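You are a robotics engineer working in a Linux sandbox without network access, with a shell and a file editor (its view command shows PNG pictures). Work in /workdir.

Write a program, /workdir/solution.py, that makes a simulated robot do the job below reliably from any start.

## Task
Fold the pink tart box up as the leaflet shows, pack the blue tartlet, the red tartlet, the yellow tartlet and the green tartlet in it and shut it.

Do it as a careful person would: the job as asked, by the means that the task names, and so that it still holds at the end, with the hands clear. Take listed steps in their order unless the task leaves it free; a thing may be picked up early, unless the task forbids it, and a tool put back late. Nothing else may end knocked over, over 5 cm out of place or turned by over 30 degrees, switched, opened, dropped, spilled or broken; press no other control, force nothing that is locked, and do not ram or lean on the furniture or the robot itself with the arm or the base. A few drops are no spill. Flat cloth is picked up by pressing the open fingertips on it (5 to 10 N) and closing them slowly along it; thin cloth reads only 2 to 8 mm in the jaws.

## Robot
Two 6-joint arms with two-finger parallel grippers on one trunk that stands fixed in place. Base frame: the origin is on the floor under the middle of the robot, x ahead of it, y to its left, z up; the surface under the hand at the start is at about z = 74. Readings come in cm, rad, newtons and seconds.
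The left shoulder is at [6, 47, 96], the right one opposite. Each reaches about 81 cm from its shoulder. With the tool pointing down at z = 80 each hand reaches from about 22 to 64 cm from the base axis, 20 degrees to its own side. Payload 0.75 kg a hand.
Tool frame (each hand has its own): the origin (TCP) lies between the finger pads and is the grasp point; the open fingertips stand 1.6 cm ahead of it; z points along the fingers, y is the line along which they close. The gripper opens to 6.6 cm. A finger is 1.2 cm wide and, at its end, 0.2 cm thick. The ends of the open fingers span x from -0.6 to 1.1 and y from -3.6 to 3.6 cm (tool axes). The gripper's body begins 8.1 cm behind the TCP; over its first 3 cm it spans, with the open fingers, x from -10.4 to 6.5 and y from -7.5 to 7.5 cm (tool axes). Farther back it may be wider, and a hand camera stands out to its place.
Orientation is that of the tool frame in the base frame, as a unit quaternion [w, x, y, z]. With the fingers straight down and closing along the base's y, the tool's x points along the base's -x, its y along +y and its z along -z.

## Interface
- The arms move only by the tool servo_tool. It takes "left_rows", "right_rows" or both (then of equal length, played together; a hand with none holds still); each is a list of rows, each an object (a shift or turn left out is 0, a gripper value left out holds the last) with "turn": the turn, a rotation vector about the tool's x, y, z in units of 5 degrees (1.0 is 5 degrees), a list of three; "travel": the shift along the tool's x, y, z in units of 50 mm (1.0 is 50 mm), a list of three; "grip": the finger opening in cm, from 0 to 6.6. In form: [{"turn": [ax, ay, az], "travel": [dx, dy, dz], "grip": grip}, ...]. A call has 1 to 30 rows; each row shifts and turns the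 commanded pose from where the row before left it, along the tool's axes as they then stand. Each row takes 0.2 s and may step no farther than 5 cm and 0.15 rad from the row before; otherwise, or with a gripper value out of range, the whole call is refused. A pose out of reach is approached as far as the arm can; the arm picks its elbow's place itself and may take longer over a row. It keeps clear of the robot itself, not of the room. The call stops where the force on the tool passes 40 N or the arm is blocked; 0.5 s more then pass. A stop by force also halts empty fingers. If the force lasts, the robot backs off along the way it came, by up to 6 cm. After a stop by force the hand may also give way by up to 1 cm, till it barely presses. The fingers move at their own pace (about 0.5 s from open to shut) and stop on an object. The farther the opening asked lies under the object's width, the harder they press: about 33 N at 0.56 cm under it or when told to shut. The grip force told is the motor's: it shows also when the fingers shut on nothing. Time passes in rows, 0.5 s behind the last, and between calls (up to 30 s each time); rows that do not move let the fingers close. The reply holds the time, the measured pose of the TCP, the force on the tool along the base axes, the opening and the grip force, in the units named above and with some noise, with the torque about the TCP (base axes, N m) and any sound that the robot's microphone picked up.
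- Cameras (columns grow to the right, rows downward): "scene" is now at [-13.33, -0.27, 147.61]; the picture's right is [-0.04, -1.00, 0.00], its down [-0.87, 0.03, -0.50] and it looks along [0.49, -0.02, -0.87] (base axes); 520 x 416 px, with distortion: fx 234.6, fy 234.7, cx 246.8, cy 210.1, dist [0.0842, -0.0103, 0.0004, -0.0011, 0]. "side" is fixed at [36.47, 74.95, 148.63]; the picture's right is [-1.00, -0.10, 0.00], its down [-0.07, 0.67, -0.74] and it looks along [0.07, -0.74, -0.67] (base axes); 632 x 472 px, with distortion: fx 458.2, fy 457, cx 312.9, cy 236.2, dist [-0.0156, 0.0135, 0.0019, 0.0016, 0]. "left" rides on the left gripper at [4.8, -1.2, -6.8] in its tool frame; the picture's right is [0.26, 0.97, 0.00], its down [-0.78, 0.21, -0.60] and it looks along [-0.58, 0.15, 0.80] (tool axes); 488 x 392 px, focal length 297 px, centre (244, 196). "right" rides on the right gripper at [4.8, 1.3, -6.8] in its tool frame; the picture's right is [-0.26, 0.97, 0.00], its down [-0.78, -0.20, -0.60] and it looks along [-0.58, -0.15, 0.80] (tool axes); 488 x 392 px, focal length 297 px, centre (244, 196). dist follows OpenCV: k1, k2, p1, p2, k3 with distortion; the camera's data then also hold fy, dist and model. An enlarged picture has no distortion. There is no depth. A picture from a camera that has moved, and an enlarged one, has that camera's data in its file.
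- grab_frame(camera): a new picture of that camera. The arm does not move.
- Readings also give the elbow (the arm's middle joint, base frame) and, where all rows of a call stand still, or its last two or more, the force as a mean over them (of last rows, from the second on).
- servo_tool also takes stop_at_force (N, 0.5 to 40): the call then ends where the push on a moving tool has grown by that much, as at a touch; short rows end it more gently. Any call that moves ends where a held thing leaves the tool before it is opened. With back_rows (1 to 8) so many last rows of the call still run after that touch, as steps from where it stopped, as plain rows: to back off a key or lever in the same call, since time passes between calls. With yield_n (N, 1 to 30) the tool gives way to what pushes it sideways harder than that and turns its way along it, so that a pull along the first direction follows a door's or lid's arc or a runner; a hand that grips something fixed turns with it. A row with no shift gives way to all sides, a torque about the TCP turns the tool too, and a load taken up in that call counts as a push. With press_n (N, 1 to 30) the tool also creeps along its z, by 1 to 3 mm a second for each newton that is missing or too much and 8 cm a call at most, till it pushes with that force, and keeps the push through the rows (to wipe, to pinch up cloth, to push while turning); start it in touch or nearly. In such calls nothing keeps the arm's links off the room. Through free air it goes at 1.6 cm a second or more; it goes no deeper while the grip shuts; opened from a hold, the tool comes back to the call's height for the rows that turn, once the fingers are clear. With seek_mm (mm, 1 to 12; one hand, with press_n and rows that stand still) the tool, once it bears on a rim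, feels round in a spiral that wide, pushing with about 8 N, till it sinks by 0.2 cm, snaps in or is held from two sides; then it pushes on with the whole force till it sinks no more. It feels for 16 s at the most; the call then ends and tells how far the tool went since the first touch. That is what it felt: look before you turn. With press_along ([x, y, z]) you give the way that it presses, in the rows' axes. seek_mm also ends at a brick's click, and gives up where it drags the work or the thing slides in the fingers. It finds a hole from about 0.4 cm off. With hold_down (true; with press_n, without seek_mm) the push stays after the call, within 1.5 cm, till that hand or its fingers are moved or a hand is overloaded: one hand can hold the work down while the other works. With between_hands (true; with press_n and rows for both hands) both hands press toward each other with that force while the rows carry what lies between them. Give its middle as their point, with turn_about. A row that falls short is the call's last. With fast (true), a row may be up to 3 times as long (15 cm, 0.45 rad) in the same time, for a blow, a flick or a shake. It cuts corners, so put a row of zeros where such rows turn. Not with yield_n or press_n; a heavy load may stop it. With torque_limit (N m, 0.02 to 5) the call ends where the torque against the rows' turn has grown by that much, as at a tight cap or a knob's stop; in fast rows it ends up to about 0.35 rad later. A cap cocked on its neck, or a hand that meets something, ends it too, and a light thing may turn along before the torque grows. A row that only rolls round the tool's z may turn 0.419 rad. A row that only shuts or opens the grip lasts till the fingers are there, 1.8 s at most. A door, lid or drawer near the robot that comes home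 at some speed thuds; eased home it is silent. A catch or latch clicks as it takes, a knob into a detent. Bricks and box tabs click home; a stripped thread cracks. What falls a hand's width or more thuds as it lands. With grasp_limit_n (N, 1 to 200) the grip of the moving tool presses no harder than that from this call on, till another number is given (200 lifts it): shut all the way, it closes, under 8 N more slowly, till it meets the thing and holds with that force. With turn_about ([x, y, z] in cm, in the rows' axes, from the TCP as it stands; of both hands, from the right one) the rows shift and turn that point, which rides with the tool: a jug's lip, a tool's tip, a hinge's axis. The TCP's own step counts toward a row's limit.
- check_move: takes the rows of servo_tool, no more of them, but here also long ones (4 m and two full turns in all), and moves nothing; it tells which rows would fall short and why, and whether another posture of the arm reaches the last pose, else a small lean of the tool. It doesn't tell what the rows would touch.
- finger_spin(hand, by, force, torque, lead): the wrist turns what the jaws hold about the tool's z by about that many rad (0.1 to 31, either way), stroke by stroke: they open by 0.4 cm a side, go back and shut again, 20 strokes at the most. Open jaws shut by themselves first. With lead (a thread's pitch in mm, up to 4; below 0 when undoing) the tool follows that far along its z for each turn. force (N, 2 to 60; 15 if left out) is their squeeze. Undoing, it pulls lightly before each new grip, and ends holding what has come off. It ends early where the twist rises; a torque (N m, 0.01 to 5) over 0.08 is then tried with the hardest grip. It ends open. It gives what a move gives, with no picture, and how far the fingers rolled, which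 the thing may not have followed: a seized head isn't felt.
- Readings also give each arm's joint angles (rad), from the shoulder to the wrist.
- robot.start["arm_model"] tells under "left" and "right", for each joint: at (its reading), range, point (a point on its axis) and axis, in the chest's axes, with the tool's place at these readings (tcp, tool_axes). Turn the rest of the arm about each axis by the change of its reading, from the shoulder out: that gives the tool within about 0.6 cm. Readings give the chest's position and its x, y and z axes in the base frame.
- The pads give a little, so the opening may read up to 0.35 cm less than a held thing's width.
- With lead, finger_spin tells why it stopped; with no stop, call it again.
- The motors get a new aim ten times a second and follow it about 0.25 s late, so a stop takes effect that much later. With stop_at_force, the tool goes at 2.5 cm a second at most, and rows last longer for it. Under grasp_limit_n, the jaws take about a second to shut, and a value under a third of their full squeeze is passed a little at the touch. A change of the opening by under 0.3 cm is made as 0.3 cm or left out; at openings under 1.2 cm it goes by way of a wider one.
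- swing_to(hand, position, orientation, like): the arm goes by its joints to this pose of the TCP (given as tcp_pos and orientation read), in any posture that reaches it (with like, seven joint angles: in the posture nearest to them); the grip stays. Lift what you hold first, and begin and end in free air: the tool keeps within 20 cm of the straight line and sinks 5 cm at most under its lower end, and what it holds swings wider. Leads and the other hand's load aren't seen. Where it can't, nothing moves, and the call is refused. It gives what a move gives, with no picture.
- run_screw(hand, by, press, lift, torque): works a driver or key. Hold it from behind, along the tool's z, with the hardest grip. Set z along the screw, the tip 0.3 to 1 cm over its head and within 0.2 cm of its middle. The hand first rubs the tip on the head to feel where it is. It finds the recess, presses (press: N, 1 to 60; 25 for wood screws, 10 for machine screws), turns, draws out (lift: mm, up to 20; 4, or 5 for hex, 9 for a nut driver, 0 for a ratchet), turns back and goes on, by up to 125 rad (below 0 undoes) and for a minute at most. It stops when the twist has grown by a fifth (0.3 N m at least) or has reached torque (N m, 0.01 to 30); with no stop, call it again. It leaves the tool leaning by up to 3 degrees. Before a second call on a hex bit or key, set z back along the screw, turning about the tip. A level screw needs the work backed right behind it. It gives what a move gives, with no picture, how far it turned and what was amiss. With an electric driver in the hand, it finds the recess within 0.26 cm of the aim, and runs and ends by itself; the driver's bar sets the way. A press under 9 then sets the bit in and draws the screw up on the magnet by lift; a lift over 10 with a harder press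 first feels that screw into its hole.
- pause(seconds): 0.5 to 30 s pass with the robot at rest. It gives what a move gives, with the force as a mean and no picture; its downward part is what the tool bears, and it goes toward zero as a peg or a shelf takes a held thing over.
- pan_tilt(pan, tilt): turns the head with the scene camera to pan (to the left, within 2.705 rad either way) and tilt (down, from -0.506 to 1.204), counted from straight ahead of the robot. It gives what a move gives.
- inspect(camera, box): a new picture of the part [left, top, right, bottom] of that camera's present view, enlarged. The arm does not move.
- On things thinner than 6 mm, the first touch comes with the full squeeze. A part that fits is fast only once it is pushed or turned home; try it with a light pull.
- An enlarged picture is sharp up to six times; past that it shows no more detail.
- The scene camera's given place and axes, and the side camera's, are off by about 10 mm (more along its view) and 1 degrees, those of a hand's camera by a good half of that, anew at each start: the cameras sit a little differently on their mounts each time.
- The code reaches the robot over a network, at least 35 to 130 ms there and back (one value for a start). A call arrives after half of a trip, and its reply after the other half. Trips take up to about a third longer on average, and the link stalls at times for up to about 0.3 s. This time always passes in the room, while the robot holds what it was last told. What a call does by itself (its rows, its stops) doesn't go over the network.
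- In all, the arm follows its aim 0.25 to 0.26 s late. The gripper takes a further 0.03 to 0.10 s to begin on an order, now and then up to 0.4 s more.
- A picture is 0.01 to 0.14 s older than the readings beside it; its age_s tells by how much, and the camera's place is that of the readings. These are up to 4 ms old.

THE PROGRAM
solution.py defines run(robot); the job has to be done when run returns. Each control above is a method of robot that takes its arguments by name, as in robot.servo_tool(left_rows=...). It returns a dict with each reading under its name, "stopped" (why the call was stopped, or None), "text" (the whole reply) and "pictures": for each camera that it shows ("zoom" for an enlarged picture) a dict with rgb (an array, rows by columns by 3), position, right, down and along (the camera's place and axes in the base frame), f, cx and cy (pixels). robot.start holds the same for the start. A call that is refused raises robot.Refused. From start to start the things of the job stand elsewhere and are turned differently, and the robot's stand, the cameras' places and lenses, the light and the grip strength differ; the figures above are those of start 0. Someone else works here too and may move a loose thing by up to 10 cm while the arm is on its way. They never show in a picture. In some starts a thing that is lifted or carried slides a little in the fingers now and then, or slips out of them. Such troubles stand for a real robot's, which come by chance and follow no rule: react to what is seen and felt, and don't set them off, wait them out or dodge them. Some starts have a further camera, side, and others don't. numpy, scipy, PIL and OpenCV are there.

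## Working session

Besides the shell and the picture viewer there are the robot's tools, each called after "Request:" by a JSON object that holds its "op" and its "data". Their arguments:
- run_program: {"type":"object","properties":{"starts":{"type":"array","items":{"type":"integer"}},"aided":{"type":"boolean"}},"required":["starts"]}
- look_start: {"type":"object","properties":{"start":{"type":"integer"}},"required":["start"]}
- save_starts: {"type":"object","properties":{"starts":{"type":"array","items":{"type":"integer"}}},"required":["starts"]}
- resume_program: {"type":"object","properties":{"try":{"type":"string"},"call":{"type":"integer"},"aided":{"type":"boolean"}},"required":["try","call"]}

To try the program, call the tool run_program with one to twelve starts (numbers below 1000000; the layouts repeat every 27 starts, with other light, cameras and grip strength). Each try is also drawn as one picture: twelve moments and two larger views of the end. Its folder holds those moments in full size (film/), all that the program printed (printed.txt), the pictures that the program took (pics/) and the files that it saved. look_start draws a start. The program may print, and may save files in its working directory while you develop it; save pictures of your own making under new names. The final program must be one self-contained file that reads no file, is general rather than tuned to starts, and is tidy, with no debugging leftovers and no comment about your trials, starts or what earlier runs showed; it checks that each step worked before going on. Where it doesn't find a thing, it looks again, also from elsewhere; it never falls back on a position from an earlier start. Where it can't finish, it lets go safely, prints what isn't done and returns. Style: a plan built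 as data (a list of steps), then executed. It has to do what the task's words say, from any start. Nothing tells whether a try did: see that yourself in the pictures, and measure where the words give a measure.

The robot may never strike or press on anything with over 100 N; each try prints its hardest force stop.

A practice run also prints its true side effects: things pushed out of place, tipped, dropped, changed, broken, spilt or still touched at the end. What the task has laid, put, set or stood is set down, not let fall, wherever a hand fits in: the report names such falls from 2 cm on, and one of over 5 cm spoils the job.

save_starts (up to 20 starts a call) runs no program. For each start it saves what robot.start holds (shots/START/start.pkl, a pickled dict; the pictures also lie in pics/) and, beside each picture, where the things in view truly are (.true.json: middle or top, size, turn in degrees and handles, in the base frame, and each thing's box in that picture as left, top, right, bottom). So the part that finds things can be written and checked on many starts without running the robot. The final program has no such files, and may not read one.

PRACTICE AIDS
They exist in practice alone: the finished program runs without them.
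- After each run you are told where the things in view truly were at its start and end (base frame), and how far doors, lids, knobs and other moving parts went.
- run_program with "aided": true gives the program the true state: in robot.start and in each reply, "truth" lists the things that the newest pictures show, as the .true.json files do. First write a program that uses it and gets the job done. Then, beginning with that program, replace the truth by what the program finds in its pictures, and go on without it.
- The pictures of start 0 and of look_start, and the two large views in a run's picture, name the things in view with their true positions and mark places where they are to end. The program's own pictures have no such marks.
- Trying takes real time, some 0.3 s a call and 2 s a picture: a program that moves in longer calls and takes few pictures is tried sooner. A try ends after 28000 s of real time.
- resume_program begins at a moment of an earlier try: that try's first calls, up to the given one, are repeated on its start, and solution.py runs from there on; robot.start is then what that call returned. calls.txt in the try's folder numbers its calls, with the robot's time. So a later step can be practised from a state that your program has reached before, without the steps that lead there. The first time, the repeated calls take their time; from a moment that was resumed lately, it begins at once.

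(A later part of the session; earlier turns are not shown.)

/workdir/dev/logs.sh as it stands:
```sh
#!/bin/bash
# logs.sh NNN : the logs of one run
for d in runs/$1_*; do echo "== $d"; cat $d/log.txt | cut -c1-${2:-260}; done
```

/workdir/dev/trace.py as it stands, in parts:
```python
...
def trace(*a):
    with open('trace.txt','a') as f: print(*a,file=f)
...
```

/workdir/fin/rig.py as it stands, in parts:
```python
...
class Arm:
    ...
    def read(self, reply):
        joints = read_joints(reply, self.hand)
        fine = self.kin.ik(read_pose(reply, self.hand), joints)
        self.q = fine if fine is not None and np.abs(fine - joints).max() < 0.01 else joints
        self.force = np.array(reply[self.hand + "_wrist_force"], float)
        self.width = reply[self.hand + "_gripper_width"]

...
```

Request:
{"op": "run_program", "data": {"starts": [6,2,7,16], "aided": true}}

```text
start 6: the program ran to its end; ended at 914 s after 423 calls; force stops 0; side effects: tartbox lid is still touched; picture: runs/051_start6/film.png
truly, at the start (base frame, cm): pink tart box middle [41.7, 8.2, 74.1], turned 31.0 degrees; blue tartlet middle [44.3, 40.7, 75.4], turned 88.0 degrees; pink tart box inside top [41.6, 8.3, 74.3], turned 31.0 degrees; red tartlet middle [46.6, 50.9, 75.4], turned 143.0 degrees; yellow tartlet middle [49.5, -25.4, 75.4], turned -178.0 degrees; green tartlet middle [57.3, -12.8, 75.4], turned 0.0 degrees; pink tart box left front ear middle [37.8, -6.7, 74.1], turned to -0.0 degrees (shut 90.0, open 0.0); pink tart box left side middle [32.2, 2.6, 74.1], turned to -0.0 degrees (shut 90.0, open 0.0); pink tart box front wall middle [47.4, -1.3, 74.1], turned to -0.0 degrees (shut 90.0, open 0.0); pink tart box wall top middle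 [49.0, -4.0, 74.1], turned to -0.0 degrees (shut 90.0, open 0.0); pink tart box inner wall middle [50.6, -6.7, 74.1], turned to -0.0 degrees (shut 90.0, open 0.0); pink tart box left back ear middle [26.8, 11.8, 74.1], turned to 0.0 degrees (shut 90.0, open 0.0); pink tart box right lid wing middle [39.0, 32.1, 74.1], turned to 0.0 degrees (shut 90.0, open 0.0); pink tart box back wall middle [36.1, 17.7, 74.1], turned to -0.0 degrees (shut 90.0, open 0.0); pink tart box right back ear middle [45.7, 23.1, 74.1], turned to 0.0 degrees (shut 90.0, open 0.0); pink tart box right front ear middle [56.7, 4.6, 74.1], turned to -0.0 degrees (shut 90.0, open 0.0)
truly, at the end (base frame, cm): pink tart box middle [40.1, -2.0, 74.2], turned 2.0 degrees; blue tartlet middle [44.3, 40.7, 75.4], turned 88.0 degrees; pink tart box inside top [40.1, -1.9, 74.3], turned 2.0 degrees; red tartlet middle [46.6, 50.9, 75.4], turned 143.0 degrees; yellow tartlet middle [49.3, -32.6, 75.4], turned 174.0 degrees; green tartlet middle [39.0, -32.4, 75.4], turned 33.0 degrees; pink tart box back wall middle [39.6, 9.0, 74.1], turned to -0.1 degrees (shut 90.0, open 0.0); pink tart box lid middle [39.1, 19.5, 74.1], turned to 0.2 degrees (shut 90.0, open 0.0); pink tart box left back ear middle [28.7, 8.2, 74.9], turned to 0.1 degrees (shut 90.0, open 0.0); pink tart box left lid wing middle [29.3, 19.4, 74.8], turned to 16.7 degrees (shut 90.0, open 0.0); pink tart box lid flap middle [38.7, 29.3, 74.9], turned to 19.3 degrees (shut 90.0, open 0.0); pink tart box right lid wing middle [49.0, 20.2, 74.5], turned to 9.6 degrees (shut 90.0, open 0.0); pink tart box right back ear middle [50.5, 9.2, 74.9], turned to 0.0 degrees (shut 90.0, open 0.0); pink tart box left side middle [29.2, -2.5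, 74.9], turned to 15.5 degrees (shut 90.0, open 0.0); pink tart box right side middle [51.0, -1.6, 74.9], turned to 15.9 degrees (shut 90.0, open 0.0); pink tart box front wall middle [40.5, -13.1, 74.2], turned to -0.0 degrees (shut 90.0, open 0.0)
truly, parts that move: pink tart box left front ear turns from 90 (shut) to 0 (open) degrees: -0 at the start, -0 to -0 on the way, -0 at the end; pink tart box left side turns from 90 (shut) to 0 (open) degrees: -0 at the start, -0 to 36.2 on the way, 15.5 at the end; pink tart box front wall turns from 90 (shut) to 0 (open) degrees: -0 at the start, -0.2 to 0.2 on the way, -0 at the end; pink tart box wall top turns from 90 (shut) to 0 (open) degrees: -0 at the start, -0 to 21.1 on the way, 6.1 at the end; pink tart box inner wall turns from 90 (shut) to 0 (open) degrees: -0 at the start, -1.4 to 14.9 on the way, -1.1 at the end; pink tart box left back ear turns from 90 (shut) to 0 (open) degrees: 0 at the start, 0 to 0.2 on the way, 0.1 at the end; pink tart box right lid wing turns from 90 (shut) to 0 (open) degrees: 0 at the start, 0 to 23.9 on the way, 9.6 at the end; pink tart box back wall turns from 90 (shut) to 0 (open) degrees: -0 at the start, -0.2 to 0.3 on the way, -0.1 at the end

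start 2: the program ran to its end; ended at 854 s after 402 calls; force stops 0; side effects: tartbox lid is still touched; picture: runs/051_start2/film.png
truly, at the start (base frame, cm): pink tart box middle [45.0, 8.9, 74.1], turned -35.0 degrees; blue tartlet middle [37.8, 38.3, 75.4], turned 127.0 degrees; pink tart box inside top [45.1, 9.1, 74.3], turned -35.0 degrees; red tartlet middle [56.2, 46.1, 75.4], turned -152.0 degrees; yellow tartlet middle [32.4, -28.7, 75.4], turned -178.0 degrees; green tartlet middle [47.2, -22.0, 75.4], turned -22.0 degrees; pink tart box left back ear middle [42.2, 24.0, 74.1], turned to 0.0 degrees (shut 90.0, open 0.0); pink tart box left side middle [36.0, 15.2, 74.1], turned to -0.0 degrees (shut 90.0, open 0.0); pink tart box inner wall middle [35.1, -5.3, 74.1], turned to -0.0 degrees (shut 90.0, open 0.0); pink tart box left lid wing middle [49.4, 32.5, 74.1], turned to 0.0 degrees (shut 90.0, open 0.0); pink tart box wall top middle [36.9, -2.7, 74.1], turned to -0.0 degrees (shut 90.0, open 0.0); pink tart box front wall middle [38.7, -0.1, 74.1], turned to -0.0 degrees (shut 90.0, open 0.0); pink tart box back wall middle [51.3, 18.0, 74.1], turned to -0.0 degrees (shut 90.0, open 0.0); pink tart box right front ear middle [47.9, -6.2, 74.1], turned to -0.0 degrees (shut 90.0, open 0.0); pink tart box left front ear middle [29.9, 6.4, 74.1], turned to -0.0 degrees (shut 90.0, open 0.0); pink tart box lid middle [57.4, 26.6, 74.1], turned to 0.0 degrees (shut 90.0, open 0.0)
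truly, at the end (base frame, cm): pink tart box middle [39.5, -2.8, 74.2], turned 3.0 degrees; blue tartlet middle [37.8, 38.3, 75.4], turned 127.0 degrees; pink tart box inside top [39.5, -2.7, 74.3], turned 3.0 degrees; red tartlet middle [56.2, 46.1, 75.4], turned -152.0 degrees; yellow tartlet middle [33.6, -35.7, 75.4], turned 173.0 degrees; green tartlet middle [48.0, -31.8, 75.4], turned -33.0 degrees; pink tart box back wall middle [38.8, 8.2, 74.1], turned to -0.1 degrees (shut 90.0, open 0.0); pink tart box lid middle [38.3, 18.6, 74.1], turned to 0.1 degrees (shut 90.0, open 0.0); pink tart box left back ear middle [28.0, 7.3, 74.9], turned to 0.1 degrees (shut 90.0, open 0.0); pink tart box left lid wing middle [28.5, 18.4, 74.8], turned to 18.0 degrees (shut 90.0, open 0.0); pink tart box lid flap middle [37.7, 28.6, 74.8], turned to 16.6 degrees (shut 90.0, open 0.0); pink tart box right lid wing middle [48.1, 19.5, 74.6], turned to 13.1 degrees (shut 90.0, open 0.0); pink tart box right back ear middle [49.8, 8.5, 74.3], turned to 0.0 degrees (shut 90.0, open 0.0); pink tart box left side middle [28.6, -3.5, 74.9], turned to 15.1 degrees (shut 90.0, open 0.0); pink tart box right side middle [50.5, -2.2, 74.3], turned to 3.7 degrees (shut 90.0, open 0.0); pink tart box front wall middle [40.1, -13.9, 74.2], turned to -0.0 degrees (shut 90.0, open 0.0)
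truly, parts that move: pink tart box left back ear turns from 90 (shut) to 0 (open) degrees: 0 at the start, 0 to 0.1 on the way, 0.1 at the end; pink tart box left side turns from 90 (shut) to 0 (open) degrees: -0 at the start, -0 to 35.6 on the way, 15.1 at the end; pink tart box inner wall turns from 90 (shut) to 0 (open) degrees: -0 at the start, -1.4 to 14.9 on the way, -1.3 at the end; pink tart box left lid wing turns from 90 (shut) to 0 (open) degrees: 0 at the start, 0 to 39.8 on the way, 18 at the end; pink tart box wall top turns from 90 (shut) to 0 (open) degrees: -0 at the start, -0 to 20.7 on the way, 5.9 at the end; pink tart box front wall turns from 90 (shut) to 0 (open) degrees: -0 at the start, -0.2 to 0.2 on the way, -0 at the end; pink tart box back wall turns from 90 (shut) to 0 (open) degrees: -0 at the start, -0.1 to 0.3 on the way, -0.1 at the end; pink tart box right front ear turns from 90 (shut) to 0 (open) degrees: -0 at the start, -0 to 0.1 on the way, 0.1 at the end

start 7: the program ran to its end; ended at 962 s after 457 calls; force stops 1, the hardest at 40 N; side effects: tartbox lid is still touched; picture: runs/051_start7/film.png
truly, at the start (base frame, cm): pink tart box middle [32.3, -4.8, 74.1], turned 168.0 degrees; blue tartlet middle [28.4, 22.9, 75.4], turned -155.0 degrees; pink tart box inside top [32.2, -5.0, 74.3], turned 168.0 degrees; red tartlet middle [56.6, 16.4, 75.4], turned 98.0 degrees; yellow tartlet middle [52.8, -35.3, 75.4], turned -115.0 degrees; green tartlet middle [28.9, -51.6, 75.4], turned -130.0 degrees; pink tart box front wall middle [34.5, 6.0, 74.1], turned to -0.0 degrees (shut 90.0, open 0.0); pink tart box wall top middle [35.2, 9.1, 74.1], turned to -0.0 degrees (shut 90.0, open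 0.0); pink tart box inner wall middle [35.8, 12.2, 74.1], turned to -0.0 degrees (shut 90.0, open 0.0); pink tart box left front ear middle [45.2, 3.5, 74.1], turned to -0.0 degrees (shut 90.0, open 0.0); pink tart box right front ear middle [23.7, 8.0, 74.1], turned to -0.0 degrees (shut 90.0, open 0.0); pink tart box left side middle [43.1, -7.0, 74.1], turned to -0.0 degrees (shut 90.0, open 0.0); pink tart box right side middle [21.5, -2.5, 74.1], turned to -0.0 degrees (shut 90.0, open 0.0); pink tart box back wall middle [30.0, -15.6, 74.1], turned to -0.0 degrees (shut 90.0, open 0.0); pink tart box left back ear middle [40.8, -17.6, 74.1], turned to 0.0 degrees (shut 90.0, open 0.0); pink tart box right back ear middle [19.3, -13.1, 74.1], turned to 0.0 degrees (shut 90.0, open 0.0)
truly, at the end (base frame, cm): pink tart box middle [40.2, 2.6, 74.2], turned 177.0 degrees; blue tartlet middle [34.7, 33.4, 75.4], turned -134.0 degrees; pink tart box inside top [40.2, 2.5, 74.3], turned 177.0 degrees; red tartlet middle [48.8, 31.3, 75.4], turned 110.0 degrees; yellow tartlet middle [52.8, -35.3, 75.4], turned -115.0 degrees; green tartlet middle [28.9, -51.6, 75.4], turned -130.0 degrees; pink tart box back wall middle [39.7, -8.4, 74.1], turned to -0.1 degrees (shut 90.0, open 0.0); pink tart box lid middle [39.2, -18.9, 74.1], turned to 0.2 degrees (shut 90.0, open 0.0); pink tart box right back ear middle [28.8, -7.6, 74.9], turned to 0.1 degrees (shut 90.0, open 0.0); pink tart box right lid wing middle [29.4, -18.8, 74.8], turned to 17.3 degrees (shut 90.0, open 0.0); pink tart box lid flap middle [38.8, -28.7, 75.0], turned to 21.8 degrees (shut 90.0, open 0.0); pink tart box left lid wing middle [49.0, -19.7, 74.8], turned to 16.9 degrees (shut 90.0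, open 0.0); pink tart box left back ear middle [50.6, -8.6, 74.7], turned to 0.0 degrees (shut 90.0, open 0.0); pink tart box right side middle [29.3, 3.1, 74.9], turned to 15.9 degrees (shut 90.0, open 0.0); pink tart box left side middle [51.1, 2.1, 74.7], turned to 11.0 degrees (shut 90.0, open 0.0); pink tart box front wall middle [40.7, 13.6, 74.2], turned to 0.0 degrees (shut 90.0, open 0.0)
truly, parts that move: pink tart box front wall turns from 90 (shut) to 0 (open) degrees: -0 at the start, -0.2 to 0.6 on the way, 0 at the end; pink tart box wall top turns from 90 (shut) to 0 (open) degrees: -0 at the start, -0.1 to 13.7 on the way, -0.1 at the end; pink tart box inner wall turns from 90 (shut) to 0 (open) degrees: -0 at the start, -0.1 to 22.7 on the way, 7.4 at the end; pink tart box left front ear turns from 90 (shut) to 0 (open) degrees: -0 at the start, -0.1 to -0 on the way, -0.1 at the end; pink tart box right front ear turns from 90 (shut) to 0 (open) degrees: -0 at the start, -0 to -0 on the way, -0 at the end; pink tart box left side turns from 90 (shut) to 0 (open) degrees: -0 at the start, -0 to 30.4 on the way, 11 at the end; pink tart box right side turns from 90 (shut) to 0 (open) degrees: -0 at the start, -0 to 36.7 on the way, 15.9 at the end; pink tart box back wall turns from 90 (shut) to 0 (open) degrees: -0 at the start, -0.2 to 0.3 on the way, -0.1 at the end

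start 16: the program ran to its end; ended at 525 s after 259 calls; force stops 0; side effects: tartbox lid is still touched; picture: runs/051_start16/film.png
truly, at the start (base frame, cm): pink tart box middle [35.0, -8.8, 74.1], turned -34.0 degrees; blue tartlet middle [31.5, 23.4, 75.4], turned -21.0 degrees; pink tart box inside top [35.1, -8.6, 74.3], turned -34.0 degrees; red tartlet middle [48.0, 38.8, 75.4], turned -50.0 degrees; yellow tartlet middle [34.0, -40.5, 75.4], turned -60.0 degrees; green tartlet middle [44.6, -42.2, 75.4], turned 45.0 degrees; pink tart box right front ear middle [38.1, -23.9, 74.1], turned to -0.0 degrees (shut 90.0, open 0.0); pink tart box left back ear middle [31.9, 6.3, 74.1], turned to 0.0 degrees (shut 90.0, open 0.0); pink tart box left lid wing middle [39.1, 14.9, 74.1], turned to 0.0 degrees (shut 90.0, open 0.0); pink tart box right side middle [44.2, -15.0, 74.1], turned to -0.0 degrees (shut 90.0, open 0.0); pink tart box wall top middle [27.1, -20.6, 74.1], turned to -0.0 degrees (shut 90.0, open 0.0); pink tart box front wall middle [28.9, -17.9, 74.1], turned to -0.0 degrees (shut 90.0, open 0.0); pink tart box inner wall middle [25.3, -23.2, 74.1], turned to -0.0 degrees (shut 90.0, open 0.0); pink tart box back wall middle [41.2, 0.4, 74.1], turned to -0.0 degrees (shut 90.0, open 0.0); pink tart box lid middle [47.1, 9.1, 74.1], turned to 0.0 degrees (shut 90.0, open 0.0); pink tart box left side middle [25.9, -2.6, 74.1], turned to -0.0 degrees (shut 90.0, open 0.0)
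truly, at the end (base frame, cm): pink tart box middle [40.3, -2.6, 74.2], turned 1.0 degrees; blue tartlet middle [35.1, 41.0, 75.4], turned 11.0 degrees; pink tart box inside top [40.3, -2.4, 74.3], turned 1.0 degrees; red tartlet middle [48.0, 38.8, 75.4], turned -50.0 degrees; yellow tartlet middle [34.0, -40.5, 75.4], turned -60.0 degrees; green tartlet middle [44.6, -42.2, 75.4], turned 45.0 degrees; pink tart box back wall middle [40.2, 8.4, 74.1], turned to -0.1 degrees (shut 90.0, open 0.0); pink tart box lid middle [40.1, 18.9, 74.1], turned to 0.2 degrees (shut 90.0, open 0.0); pink tart box left back ear middle [29.2, 8.0, 74.8], turned to 0.1 degrees (shut 90.0, open 0.0); pink tart box left lid wing middle [30.3, 19.2, 74.8], turned to 17.9 degrees (shut 90.0, open 0.0); pink tart box lid flap middle [40.0, 28.8, 74.9], turned to 17.7 degrees (shut 90.0, open 0.0); pink tart box right lid wing middle [49.8, 19.3, 74.9], turned to 19.8 degrees (shut 90.0, open 0.0); pink tart box right back ear middle [51.1, 8.2, 74.7], turned to 0.1 degrees (shut 90.0, open 0.0); pink tart box left side middle [29.3, -2.7, 74.8], turned to 12.9 degrees (shut 90.0, open 0.0); pink tart box right side middle [51.2, -2.5, 74.7], turned to 11.0 degrees (shut 90.0, open 0.0); pink tart box front wall middle [40.4, -13.6, 74.2], turned to -0.0 degrees (shut 90.0, open 0.0)
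truly, parts that move: pink tart box right front ear turns from 90 (shut) to 0 (open) degrees: -0 at the start, -0 to -0 on the way, -0 at the end; pink tart box left back ear turns from 90 (shut) to 0 (open) degrees: 0 at the start, 0 to 0.1 on the way, 0.1 at the end; pink tart box left lid wing turns from 90 (shut) to 0 (open) degrees: 0 at the start, 0 to 39.6 on the way, 17.9 at the end; pink tart box right side turns from 90 (shut) to 0 (open) degrees: -0 at the start, -0 to 30 on the way, 11 at the end; pink tart box wall top turns from 90 (shut) to 0 (open) degrees: -0 at the start, -0 to 9.9 on the way, 0.5 at the end; pink tart box front wall turns from 90 (shut) to 0 (open) degrees: -0 at the start, -0.2 to 0.2 on the way, -0 at the end; pink tart box inner wall turns from 90 (shut) to 0 (open) degrees: -0 at the start, -0 to 23.8 on the way, 8 at the end; pink tart box back wall turns from 90 (shut) to 0 (open) degrees: -0 at the start, -0.2 to 0.3 on the way, -0.1 at the end
```

```bash
cd /workdir; dev/logs.sh 051 | grep -v "^[5-9] #\|^10 #\|^[014] #"; for n in 6 2 7 16; do echo == $n; awk '/^2 #/,/^3 #/' runs/051_start$n/trace.txt | grep "look" | cut -d' ' -f3 | tr '\n' ' '; done
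```

```text
== runs/051_start16
   plan blue [31.25 23.  ] 0.82 left 0 0 0 [35. 41.] 1s
2 #30 t75 ets out of the way  35.0,-8.8,326 
3 #57 t114 y the blank square  40.0,-4.2,361 
   fs (0, -12, -90) 32 3 OK 0/6.59/-0.88 3/4.97/0.05 14/4.97/-0.09 30/4.97/-0.37 30/4.97/-0.41 11 F15 d-0.7,-0.3,-4
   ns (0, -12, -90) 32 3 OK 0/6.59/-0.46 3/5.87/-0.27 16/5.83/-0.28 32/5.69/-0.30 32/5.69/-0.31 13 F25 d0.1,0.0,0
   iw (0, 0, 0) 32 3 OK 0/6.59/-0.66 4/5.94/-0.67 16/5.90/-0.68 33/5.83/-0.74 34/5.83/-0.77 8 F35 d0.0,0.1,0
   fw (0, 5, 90) 32 3 FAIL 0/6.41/-1.44 5/6.16/-1.38 4/3.53/-1.25 4/3.20/-1.16 4/3.46/-1.20 4 F4 d0.3,0.2,2
   fw (0, 5, 90) 32 4.5 OK 4/6.44/-1.58 8/6.44/-1.73 23/6.05/-1.65 42/5.62/-1.47 42/5.62/-1.47 20 F12 d0.3,0.1,1
   nw (0, 12, 90) 32 3 FAIL 0/6.37/-1.14 4/5.83/-1.13 17/5.80/-1.17 4/3.38/-0.99 4/3.38/-1.00 4 F12 d0.0,-0.1,0
   nw (0, 12, 90) 32 4.5 OK 4/6.44/-1.06 7/5.69/-1.00 21/5.62/-1.03 39/5.44/-1.07 40/5.44/-1.09 18 F34 d0.0,-0.1,0
   flap (0, 0, 0) 32 3 OK 0/6.23/-1.13 5/5.87/-1.15 19/5.80/-1.13 39/5.58/-1.15 39/5.58/-1.16 18 F34 d0.0,0.0,0
== runs/051_start2
   plan yellow [ 32.5 -27.5] 0.92 right 0 0 0 [ 35. -35.] 1s
   plan green [ 47.25 -21.  ] 0.90 right 0 0 0 [ 49. -31.] 0s
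2 #30 t105 ets out of the way  45.1,9.6,325 
3 #81 t170 y the blank square  39.4,-4.3,361 
   fs (0, -12, -90) 32 3 FAIL 0/6.60/-0.96 4/6.18/-0.73 0/4.38/-0.93 0/3.45/-0.77 0/3.43/-0.81 0 F10 d-0.3,-0.2,-2
   fs (0, -12, -90) 32 4.5 FAIL 0/6.60/-0.89 3/6.31/-0.78 16/6.27/-1.09 2/3.83/-1.01 2/3.48/-0.91 2 F8 d-0.3,-0.2,-1
   fs (0, -12, -90) 32 2 FAIL 2/6.60/-0.88 5/6.03/-0.54 17/5.98/-0.76 3/3.54/-0.80 3/3.48/-0.80 3 F8 d-0.3,-0.1,-3
   ns (0, -12, -90) 32 3 FAIL 0/6.60/-0.50 4/6.07/-0.49 0/4.36/-0.36 0/3.48/-0.21 0/3.45/-0.20 0 F12 d0.0,0.0,0
   ns (0, -12, -90) 32 4.5 FAIL 0/6.60/-0.53 3/6.01/-0.51 16/5.96/-0.54 5/3.85/-0.45 5/3.45/-0.34 5 F15 d0.1,-0.1,0
   ns (0, -12, -90) 32 2 OK 5/6.56/-0.62 9/6.07/-0.57 19/6.05/-0.56 36/5.92/-0.59 36/5.90/-0.59 15 F26 d0.0,0.0,0
   iw (0, 0, 0) 32 3 OK 0/6.60/-0.94 4/6.47/-0.97 18/6.40/-0.97 35/6.27/-1.01 35/6.27/-1.04 4 F30 d-0.1,0.1,0
   fw (0, 5, 90) 32 3 FAIL 0/6.45/-1.62 5/6.42/-1.81 0/4.03/-1.82 0/3.39/-1.49 0/3.39/-1.51 0 F6 d0.1,0.0,1
   fw (0, 5, 90) 32 4.5 FAIL 0/6.45/-1.58 4/6.29/-1.59 19/6.20/-1.80 8/4.05/-1.69 8/3.39/-1.41 8 F5 d0.3,0.1,1
   fw (0, 5, 90) 32 2 FAIL 8/6.38/-1.47 12/6.20/-1.49 27/5.94/-1.57 13/3.48/-1.40 13/3.48/-1.46 13 F2 d0.2,0.1,2
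   nw (0, 25, 90) 32 3 FAIL 0/6.51/-1.19 3/6.05/-1.18 1/4.64/-1.14 1/3.34/-0.84 1/3.32/-0.84 1 F15 d0.2,-0.3,0
   nw (0, 25, 90) 32 4.5 OK 1/6.51/-1.24 4/6.18/-1.25 19/6.07/-1.28 40/5.85/-1.33 40/5.83/-1.34 18 F32 d0.0,0.0,0
   flap (10, 0, 0) 32 3 FAIL 0/6.34/-1.10 4/5.70/-1.09 0/4.09/-1.02 0/3.23/-0.96 0/3.21/-0.97 0 F15 d0.1,-0.1,-1
   flap (10, 0, 0) 32 4.5 OK 0/6.36/-1.28 4/5.83/-1.17 18/5.72/-1.18 37/5.54/-1.23 37/5.54/-1.25 17 F29 d0.0,0.0,0
== runs/051_start6
   plan yellow [ 49. -25.] 0.92 right 0 0 0 [ 49. -33.] 1s
   plan green [ 57.   -12.75] 0.66 right 20 0 40 [ 39. -33.] 0s
2 #30 t114 ets out of the way  41.8,7.9,31 
3 #82 t160 y the blank square  39.9,-4.1,2 
   fs (0, -12, -90) 32 3 FAIL 0/6.60/-1.05 3/6.15/-0.87 15/5.68/-0.73 0/3.53/-0.62 0/3.53/-0.66 0 F10 d-0.6,-0.3,-3
   fs (0, -12, -90) 32 4.5 FAIL 0/6.60/-0.99 3/6.30/-0.96 16/5.94/-0.96 8/3.79/-0.93 8/3.45/-0.82 8 F3 d-0.5,-0.2,-3
   fs (0, -12, -90) 32 2 OK 8/6.60/-1.03 10/6.37/-0.99 24/6.09/-0.96 39/5.15/-0.44 40/4.97/-0.31 15 F14 d-0.3,0.0,-2
   ns (0, -12, -90) 32 3 FAIL 0/6.60/-0.49 4/6.06/-0.46 16/6.02/-0.47 3/3.57/-0.34 3/3.56/-0.34 3 F11 d0.0,0.0,0
   ns (0, -12, -90) 32 4.5 OK 3/6.56/-0.61 6/5.92/-0.36 20/5.87/-0.39 36/5.77/-0.41 36/5.77/-0.44 16 F33 d0.1,0.0,0
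   iw (0, 0, 0) 32 3 OK 0/6.58/-1.14 5/6.55/-1.14 18/6.49/-1.13 36/6.35/-1.16 36/6.35/-1.18 5 F28 d0.0,0.1,0
   fw (0, 25, 90) 32 3 FAIL 1/6.38/-1.62 5/6.38/-1.76 18/5.84/-1.58 3/3.24/-1.23 3/3.26/-1.29 3 F5 d0.4,0.1,2
   fw (0, 25, 90) 32 4.5 FAIL 3/6.40/-1.62 8/4.66/-0.42 19/4.66/-0.70 5/3.30/-1.06 5/3.28/-1.09 5 F10 d0.7,0.4,4
   fw (0, 25, 90) 32 2 FAIL 5/6.42/-1.59 9/6.42/-1.72 24/5.77/-1.39 10/3.33/-1.12 10/3.32/-1.17 10 F9 d0.6,0.4,4
   nw (0, 25, 90) 32 3 FAIL 0/6.52/-1.28 4/6.11/-1.29 0/4.58/-1.15 0/3.20/-0.66 0/3.17/-0.66 1 F10 d-0.1,-0.1,0
   nw (0, 25, 90) 32 4.5 OK 1/6.47/-1.01 4/5.89/-1.06 18/5.80/-1.12 37/5.61/-1.15 37/5.61/-1.17 17 F33 d0.0,-0.1,0
   flap (10, 0, 0) 32 3 FAIL 0/6.44/-1.28 4/6.00/-1.29 18/5.92/-1.30 3/3.27/-1.21 3/3.25/-1.22 4 F14 d0.0,-0.1,0
   flap (10, 0, 0) 32 4.5 OK 4/6.41/-1.20 7/5.90/-1.22 21/5.82/-1.23 41/5.61/-1.27 41/5.60/-1.28 19 F33 d0.0,0.0,-1
== runs/051_start7
   plan blue [28.   22.25] 0.87 left 0 0 0 [35. 33.] 0s
   plan red [55.75 16.  ] 0.82 left 10 0 0 [49. 31.] 0s
2 #31 t108 ets out of the way  32.1,-5.0,168 
3 #85 t171 y the blank square  40.2,4.1,177 
   fs (0, -12, -90) 32 3 FAIL 0/6.60/-0.82 4/6.34/-0.70 0/4.69/-0.77 0/3.49/-0.65 0/3.46/-0.65 0 F10 d-0.1,0.1,1
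   fs (0, -12, -90) 32 4.5 OK 0/6.60/-0.82 3/6.32/-0.64 16/5.89/-0.59 30/5.42/-0.46 30/5.42/-0.52 10 F17 d-0.5,0.2,-358
   #189 servo_tool ['stopped in row 3 (left hand): the force on the tool passed its limit at 40 N (the readings are from after the stop); the commanded pose is now the measured one']
   FAILED a move was stopped: stopped in row 3 (left hand): the force on the tool passed its limit at 40 N (the readings are from after the stop); the commanded pose is now the measured one @ pry_test:1765<action:1739<carry_ou
   again fs=10
   ns (0, -12, -90) 32 3 FAIL 0/6.60/-0.26 4/5.54/-0.00 15/5.53/-0.04 5/3.52/-0.05 5/3.49/-0.05 5 F15 d0.2,-0.1,0
   ns (0, -12, -90) 32 4.5 OK 5/6.60/-0.28 8/5.81/-0.26 20/5.76/-0.30 37/5.64/-0.32 37/5.64/-0.33 16 F35 d0.0,0.0,0
   iw (0, 0, 0) 32 3 OK 1/6.48/-0.84 5/6.19/-0.88 18/6.14/-0.87 36/6.02/-0.93 36/6.02/-0.94 7 F35 d0.0,0.0,-1
   fw (0, 5, 90) 32 3 FAIL 0/6.40/-1.55 5/6.30/-1.59 0/4.30/-1.71 0/3.37/-1.29 0/3.34/-1.30 0 F5 d0.1,0.0,359
   fw (0, 5, 90) 32 4.5 FAIL 0/6.32/-1.47 5/6.28/-1.54 19/6.20/-1.70 4/3.52/-1.42 4/3.48/-1.42 4 F6 d0.2,0.0,-1
   FAILED the right arm does not reach [ 47. -21.  77.] @ leg:626<pry_test:1763<action:1739<
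   again iw=10 fs=11 ns=17 fw=6
   fw (0, 30, 90) 32 3 FAIL 5/6.34/-1.54 9/6.05/-1.42 22/6.00/-1.45 6/3.38/-1.19 6/3.38/-1.24 6 F4 d0.0,0.0,-1
   fw (0, 30, 90) 32 4.5 FAIL 6/6.40/-1.67 10/6.14/-1.59 22/6.10/-1.62 6/3.43/-1.37 6/3.40/-1.41 6 F7 d0.2,0.0,-1
   fw (0, 30, 90) 32 2 OK 6/6.35/-1.55 12/4.32/-0.02 23/4.34/-0.19 38/4.63/-0.82 38/4.73/-1.01 17 F13 d0.6,-0.4,-3
   nw (0, 25, 90) 32 3 OK 1/6.28/-1.11 4/6.01/-1.11 18/5.94/-1.13 38/5.71/-1.17 38/5.71/-1.19 17 F34 d0.0,0.1,0
   flap (10, 0, 0) 32 3 FAIL 0/6.42/-1.11 4/5.69/-1.02 18/5.63/-1.04 10/3.74/-0.53 10/3.30/-0.51 10 F17 d-0.1,0.1,0
   flap (10, 0, 0) 32 4.5 OK 10/6.40/-1.08 13/5.71/-1.10 27/5.62/-1.12 46/5.17/-0.91 46/5.17/-0.90 22 F30 d0.0,0.0,0
== 6
41.8,7.9,30.9 41.8,7.9,30.9 41.7,-1.3,12.2 40.5,-3.9,3.1 39.9,-4.1,2.0 39.9,-4.1,2.0 == 2
45.1,9.6,325.4 45.1,9.6,325.4 42.7,4.3,335.6 40.9,0.1,345.8 39.7,-3.6,356.6 40.0,-3.7,358.7 39.4,-4.3,360.6 39.4,-4.3,360.6 == 7
32.1,-5.0,168.5 32.1,-5.0,168.5 37.6,0.8,173.3 40.4,4.0,175.7 40.3,4.0,176.2 40.2,4.1,176.5 40.2,4.1,176.7 40.2,4.1,177.0 40.2,4.1,177.0 == 16
35.0,-8.8,326.0 35.0,-8.8,326.0 39.1,-5.0,352.3 40.0,-4.2,360.9 40.0,-4.2,360.8 
```

```bash
cd /workdir && for n in 16 6 7; do echo == $n; python3 - $n <<'E'
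import sys,re
L=open(f'/workdir/runs/051_start{sys.argv[1]}/trace.txt').read().split('\n'); o=[]
for l in L:
    m=re.match(r'#\d+ pry_test:(176[2-5])<\S+\s+[LR] \S+ e(\S+) g\S+ P(\d+) F(\d+)',l)
    if m: o.append('%s F%s'%(m[2],m[4]))
    if re.match(r'   (fs|ns|iw|fw|nw|flap) \(',l):
        w=l.split(); print(w[0],w[5],w[6],' | '.join(o[-4:])); o=[]
E
done
```

```text
== 16
fs 3 OK 0.3,-1.2,-0.1 F19 | 0.1,-1.3,-0.1 F17 | -0.3,-0.4,0.1 F9 | -0.2,0.0,0.2 F14
ns 3 OK -0.5,0.1,-0.1 F21 | -0.5,0.2,-0.2 F26 | -0.1,0.2,0.1 F8 | 0.3,-0.2,-0.0 F9
iw 3 OK -0.0,-0.5,-0.1 F31 | 0.1,-0.4,-0.1 F37 | 0.1,0.0,0.1 F7 | 0.0,-0.0,0.0 F7
fw 3 FAIL -0.9,0.4,-0.3 F5 | -0.8,0.4,-0.7 F6 | -0.4,0.3,0.1 F18 | -0.1,-0.0,0.1 F10
fw 4.5 OK -0.0,0.5,0.0 F18 | -0.0,0.6,-0.1 F14 | -0.1,0.3,0.1 F16 | -0.0,-0.1,0.1 F10
nw 3 FAIL -0.3,0.1,-0.1 F23 | 0.5,0.0,-0.6 F12 | 0.2,0.0,0.1 F6 | 0.3,0.0,0.1 F7
nw 4.5 OK -0.4,0.2,-0.1 F29 | -0.3,0.1,-0.2 F34 | 0.1,0.0,0.1 F5 | 0.3,0.0,0.2 F9
flap 3 OK -0.2,0.4,0.0 F28 | -0.1,0.3,-0.0 F34 | 0.1,-0.2,0.2 F6 | 0.1,-0.2,0.1 F9
== 6
fs 3 FAIL -0.0,-1.1,-0.4 F19 | -0.8,-1.2,-1.0 F12 | -0.2,-0.5,-0.2 F9 | 0.3,0.0,0.4 F13
fs 4.5 FAIL -0.1,-0.8,-0.4 F18 | -1.0,-0.9,-0.8 F7 | -0.2,-0.4,-0.2 F9 | 0.0,0.1,0.1 F13
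fs 2 OK -0.0,-0.7,-0.4 F20 | 0.1,-0.9,-0.3 F15 | 0.1,-0.5,-0.2 F16 | -0.0,-0.0,-0.1 F13
ns 3 FAIL -0.4,-0.1,-0.3 F24 | 0.5,-0.1,-0.9 F12 | 0.3,0.1,-0.1 F10 | 0.1,-0.0,0.1 F8
ns 4.5 OK -0.4,-0.2,-0.3 F26 | -0.4,-0.2,-0.4 F33 | 0.2,0.1,-0.1 F10 | 0.2,0.1,0.1 F8
iw 3 OK -0.1,-0.3,-0.2 F23 | -0.1,-0.2,-0.2 F29 | 0.2,0.1,-0.1 F10 | 0.1,-0.1,0.2 F9
fw 3 FAIL -0.0,0.6,-0.2 F14 | -0.7,0.8,-0.9 F8 | -0.3,0.8,-0.1 F19 | -0.2,0.0,-0.1 F9
fw 4.5 FAIL 0.3,1.1,-0.3 F18 | -0.5,1.2,-0.8 F10 | 0.1,0.7,-0.1 F17 | -0.0,-0.1,-0.0 F9
fw 2 FAIL 0.1,0.7,-0.2 F14 | -0.6,1.3,-0.9 F9 | -0.2,0.7,-0.1 F17 | -0.2,-0.2,0.2 F6
nw 3 FAIL 0.2,0.2,-0.3 F10 | 0.2,0.3,-0.8 F10 | -0.0,0.1,-0.1 F5 | -0.1,0.2,-0.1 F7
nw 4.5 OK -0.4,0.2,-0.3 F28 | -0.4,0.2,-0.4 F34 | 0.1,-0.2,-0.1 F7 | -0.2,0.1,-0.1 F8
flap 3 FAIL 0.0,0.3,-0.2 F25 | -0.0,-0.7,-0.8 F15 | 0.2,-0.3,-0.1 F10 | -0.1,-0.0,-0.0 F9
flap 4.5 OK 0.1,0.3,-0.2 F27 | 0.1,0.2,-0.2 F35 | 0.3,-0.2,-0.0 F11 | 0.3,-0.2,0.1 F9
== 7
fs 3 FAIL -0.5,-0.3,-0.1 F12 | -0.8,-0.2,-0.6 F10 | -0.1,0.1,0.2 F16 | 0.1,0.2,0.2 F14
fs 4.5 OK 0.2,-0.9,0.1 F21 | 0.2,-1.2,-0.1 F19 | -0.0,-0.2,0.2 F12 | -0.0,0.1,0.2 F15
ns 3 FAIL -0.6,-0.1,-0.1 F27 | 0.2,0.0,-0.7 F13 | -0.2,0.1,0.0 F5 | 0.3,0.1,0.1 F9
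ns 4.5 OK -0.5,-0.1,-0.0 F32 | -0.4,0.0,-0.1 F35 | 0.2,0.3,0.2 F8 | 0.3,0.0,0.1 F9
iw 3 OK -0.1,-0.4,0.1 F30 | -0.1,-0.3,0.0 F38 | 0.1,0.3,0.2 F10 | 0.0,0.1,0.2 F9
fw 3 FAIL -0.9,0.3,-0.2 F13 | -0.8,0.3,-0.6 F8 | 0.2,-0.0,0.2 F11 | 0.2,-0.1,0.2 F10
fw 4.5 FAIL -0.0,0.3,0.0 F17 | -0.9,0.3,-0.6 F9 | 0.0,-0.1,0.2 F11 | 0.1,-0.5,0.3 F9
fw 3 FAIL 0.2,0.4,-0.1 F12 | -0.6,0.4,-0.7 F5 | -0.1,0.2,0.0 F16 | -0.1,-0.0,-0.0 F9
fw 4.5 FAIL 0.1,0.4,-0.1 F13 | -0.8,0.3,-0.7 F7 | -0.2,0.2,0.0 F16 | -0.2,-0.2,-0.0 F7
fw 2 OK 0.6,0.7,-0.1 F16 | 0.3,1.1,-0.4 F12 | 0.1,0.8,0.0 F12 | -0.1,0.0,0.0 F7
nw 3 OK -0.5,0.0,-0.2 F27 | -0.4,-0.0,-0.2 F31 | 0.0,-0.1,0.0 F8 | -0.0,0.1,-0.0 F8
flap 3 FAIL -0.0,0.4,-0.0 F30 | 0.1,0.1,-0.5 F22 | 0.5,0.1,0.2 F10 | 0.0,-0.1,0.1 F9
flap 4.5 OK 0.1,0.3,-0.1 F29 | 0.1,0.4,-0.2 F32 | 0.2,-0.0,0.1 F10 | -0.0,-0.3,0.1 F9
```

```bash
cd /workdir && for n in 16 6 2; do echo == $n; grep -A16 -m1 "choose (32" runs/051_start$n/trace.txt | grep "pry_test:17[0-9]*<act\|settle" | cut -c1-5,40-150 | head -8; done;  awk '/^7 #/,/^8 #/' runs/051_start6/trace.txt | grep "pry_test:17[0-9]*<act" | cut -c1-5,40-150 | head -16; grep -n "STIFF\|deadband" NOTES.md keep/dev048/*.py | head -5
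```

```text
== 16
#112   R 10.9,-2.6,1.1 e-0.2,0.5,-0.1 g6.59 P0 F5 |  
#113   R 10.7,-3.0,0.4 e-0.4,0.1,-0.8 g6.59 P0 F15 |  
#114   R 11.3,-3.0,1.1 e0.2,0.0,-0.1 g6.59 P0 F5 |  
#115   R 11.2,-3.2,1.2 e0.1,-0.1,-0.0 g6.59 P0 F17 |  
#116   R 10.6,-3.4,0.2 e0.3,-0.3,0.0 g6.59 P14 F23 | box=40.0,-4.3,1 
#117   R 10.7,-4.2,0.4 e0.4,-1.1,-0.0 g4.97 P14 F18 | fs=3 box=39.5,-4.4,-2 
#118   R 10.5,-4.2,1.0 e0.3,-1.2,-0.1 g4.97 P14 F19 | fs=14 box=39.4,-4.5,-2 
#119   R 10.0,-4.4,1.8 e0.1,-1.3,-0.1 g4.97 P14 F17 | fs=30 box=39.3,-4.5,-3 
== 6
#138   R 11.0,-2.9,0.9 e-0.0,0.2,-0.3 g6.60 P0 F4 |  
#139   R 10.8,-3.2,0.0 e-0.3,-0.1,-1.2 g6.60 P0 F18 |  
#140   R 11.3,-2.9,1.6 e0.3,0.1,0.4 g6.60 P0 F7 |  
#141   R 11.2,-3.0,1.4 e0.1,0.1,0.2 g6.60 P0 F17 |  
#142   R 10.4,-3.4,-0.1 e0.1,-0.3,-0.3 g6.60 P14 F21 | box=39.8,-4.1,1 
#143   R 10.4,-3.8,0.1 e0.0,-0.8,-0.4 g6.15 P14 F20 | fs=3 box=39.6,-4.2,0 
#144   R 10.2,-4.1,0.7 e-0.0,-1.1,-0.4 g5.68 P14 F19 | fs=15 box=39.4,-4.3,-1 
#145   R 9.1,-4.3,0.9 e-0.8,-1.2,-1.0 g3.53 P14 F12 | fs=0 box=39.3,-4.3,-1 
== 2
#146   R 10.9,-3.3,0.8 e-0.1,-0.2,-0.4 g6.60 P0 F4 |  
#147   R 10.8,-3.1,0.8 e-0.3,-0.1,-0.4 g6.60 P0 F9 |  
#148   R 11.1,-2.7,1.7 e0.1,0.3,0.5 g6.60 P0 F5 | box=39.3,-5.1,0 
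#149   R 10.9,-3.0,1.0 e-0.1,0.0,-0.2 g6.60 P0 F10 |  
#150   R 10.5,-3.3,0.2 e0.2,-0.2,-0.0 g6.60 P14 F14 | box=39.2,-5.2,0 
#151   R 10.5,-3.6,0.3 e0.2,-0.5,-0.1 g6.18 P14 F21 | fs=4 box=39.1,-5.3,-1 
#152   R 9.4,-3.6,0.7 e-0.8,-0.6,-0.4 g4.38 P14 F10 | fs=0 box=38.9,-5.3,-2 
#153   R 8.9,-3.6,1.1 e-0.9,-0.5,-0.8 g3.45 P14 F11 |  
#287   L 10.0,22.7,1.8 e0.1,-0.4,0.5 g6.30 P0 F3 |  
#291   L 9.3,23.3,0.2 e0.1,0.2,-0.1 g6.38 P14 F11 | fw=1 box=39.9,-1.8,3 
#292   L 9.1,23.5,0.3 e0.0,0.4,-0.2 g6.38 P14 F16 | fw=5 box=39.9,-1.7,3 
#293   L 9.0,23.7,1.0 e-0.0,0.6,-0.2 g5.84 P14 F14 | fw=18 box=40.1,-1.7,4 
#294   L 7.9,23.9,1.1 e-0.7,0.8,-0.9 g3.24 P14 F8 | fw=3 box=40.1,-1.6,4 
#295   |  
#296   L 9.1,23.9,1.9 e-0.3,0.8,-0.1 g6.32 P3 F19 | box=40.1,-1.7,4 
#297   L 9.7,23.1,0.4 e-0.2,0.0,-0.1 g6.34 P0 F9 |  
#298   L 9.8,23.1,12.7 e-0.0,-0.0,0.1 g6.34 P0 F5 |  
#301   L 9.7,23.2,1.3 e-0.2,0.1,-0.0 g6.34 P0 F4 |  
#305   L 9.3,23.4,0.2 e0.1,0.3,-0.1 g6.40 P16 F15 | box=40.2,-1.6,5 
#306   L 9.6,24.0,0.3 e0.5,0.9,-0.2 g4.66 P16 F18 | fw=8 box=40.6,-1.4,7 
#307   L 9.3,24.2,0.9 e0.3,1.1,-0.3 g4.66 P16 F18 | fw=19 box=40.7,-1.3,8 
#308   L 8.1,24.2,1.1 e-0.5,1.2,-0.8 g3.30 P16 F10 | fw=5 box=40.8,-1.3,8 
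#309   |  
#310   L 9.5,23.8,1.9 e0.1,0.7,-0.1 g6.33 P3 F17 |  
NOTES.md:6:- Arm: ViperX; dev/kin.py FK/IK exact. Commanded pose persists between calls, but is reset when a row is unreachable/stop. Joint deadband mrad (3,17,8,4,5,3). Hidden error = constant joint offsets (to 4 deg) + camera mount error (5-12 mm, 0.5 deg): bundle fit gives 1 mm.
keep/dev048/moves.py:130:            give = ((arm.kin.jacobian(arm.q)[:3].T @ n) ** 2 / arm.STIFF).sum() / 100
keep/dev048/rig.py:33:    STIFF = np.array([43.0, 200.0, 210.0, 78.0, 37.0, 10.0])
keep/dev048/rig.py:79:        return np.linalg.lstsq(J.T / (self.STIFF * doubt)[:, None], lag / doubt, rcond=None)[0]
keep/dev048/rig.py:93:        return self.kin.fk(q + self.SAG + slack + self.kin.jacobian(q)[:3].T @ push / 100 / self.STIFF)
```

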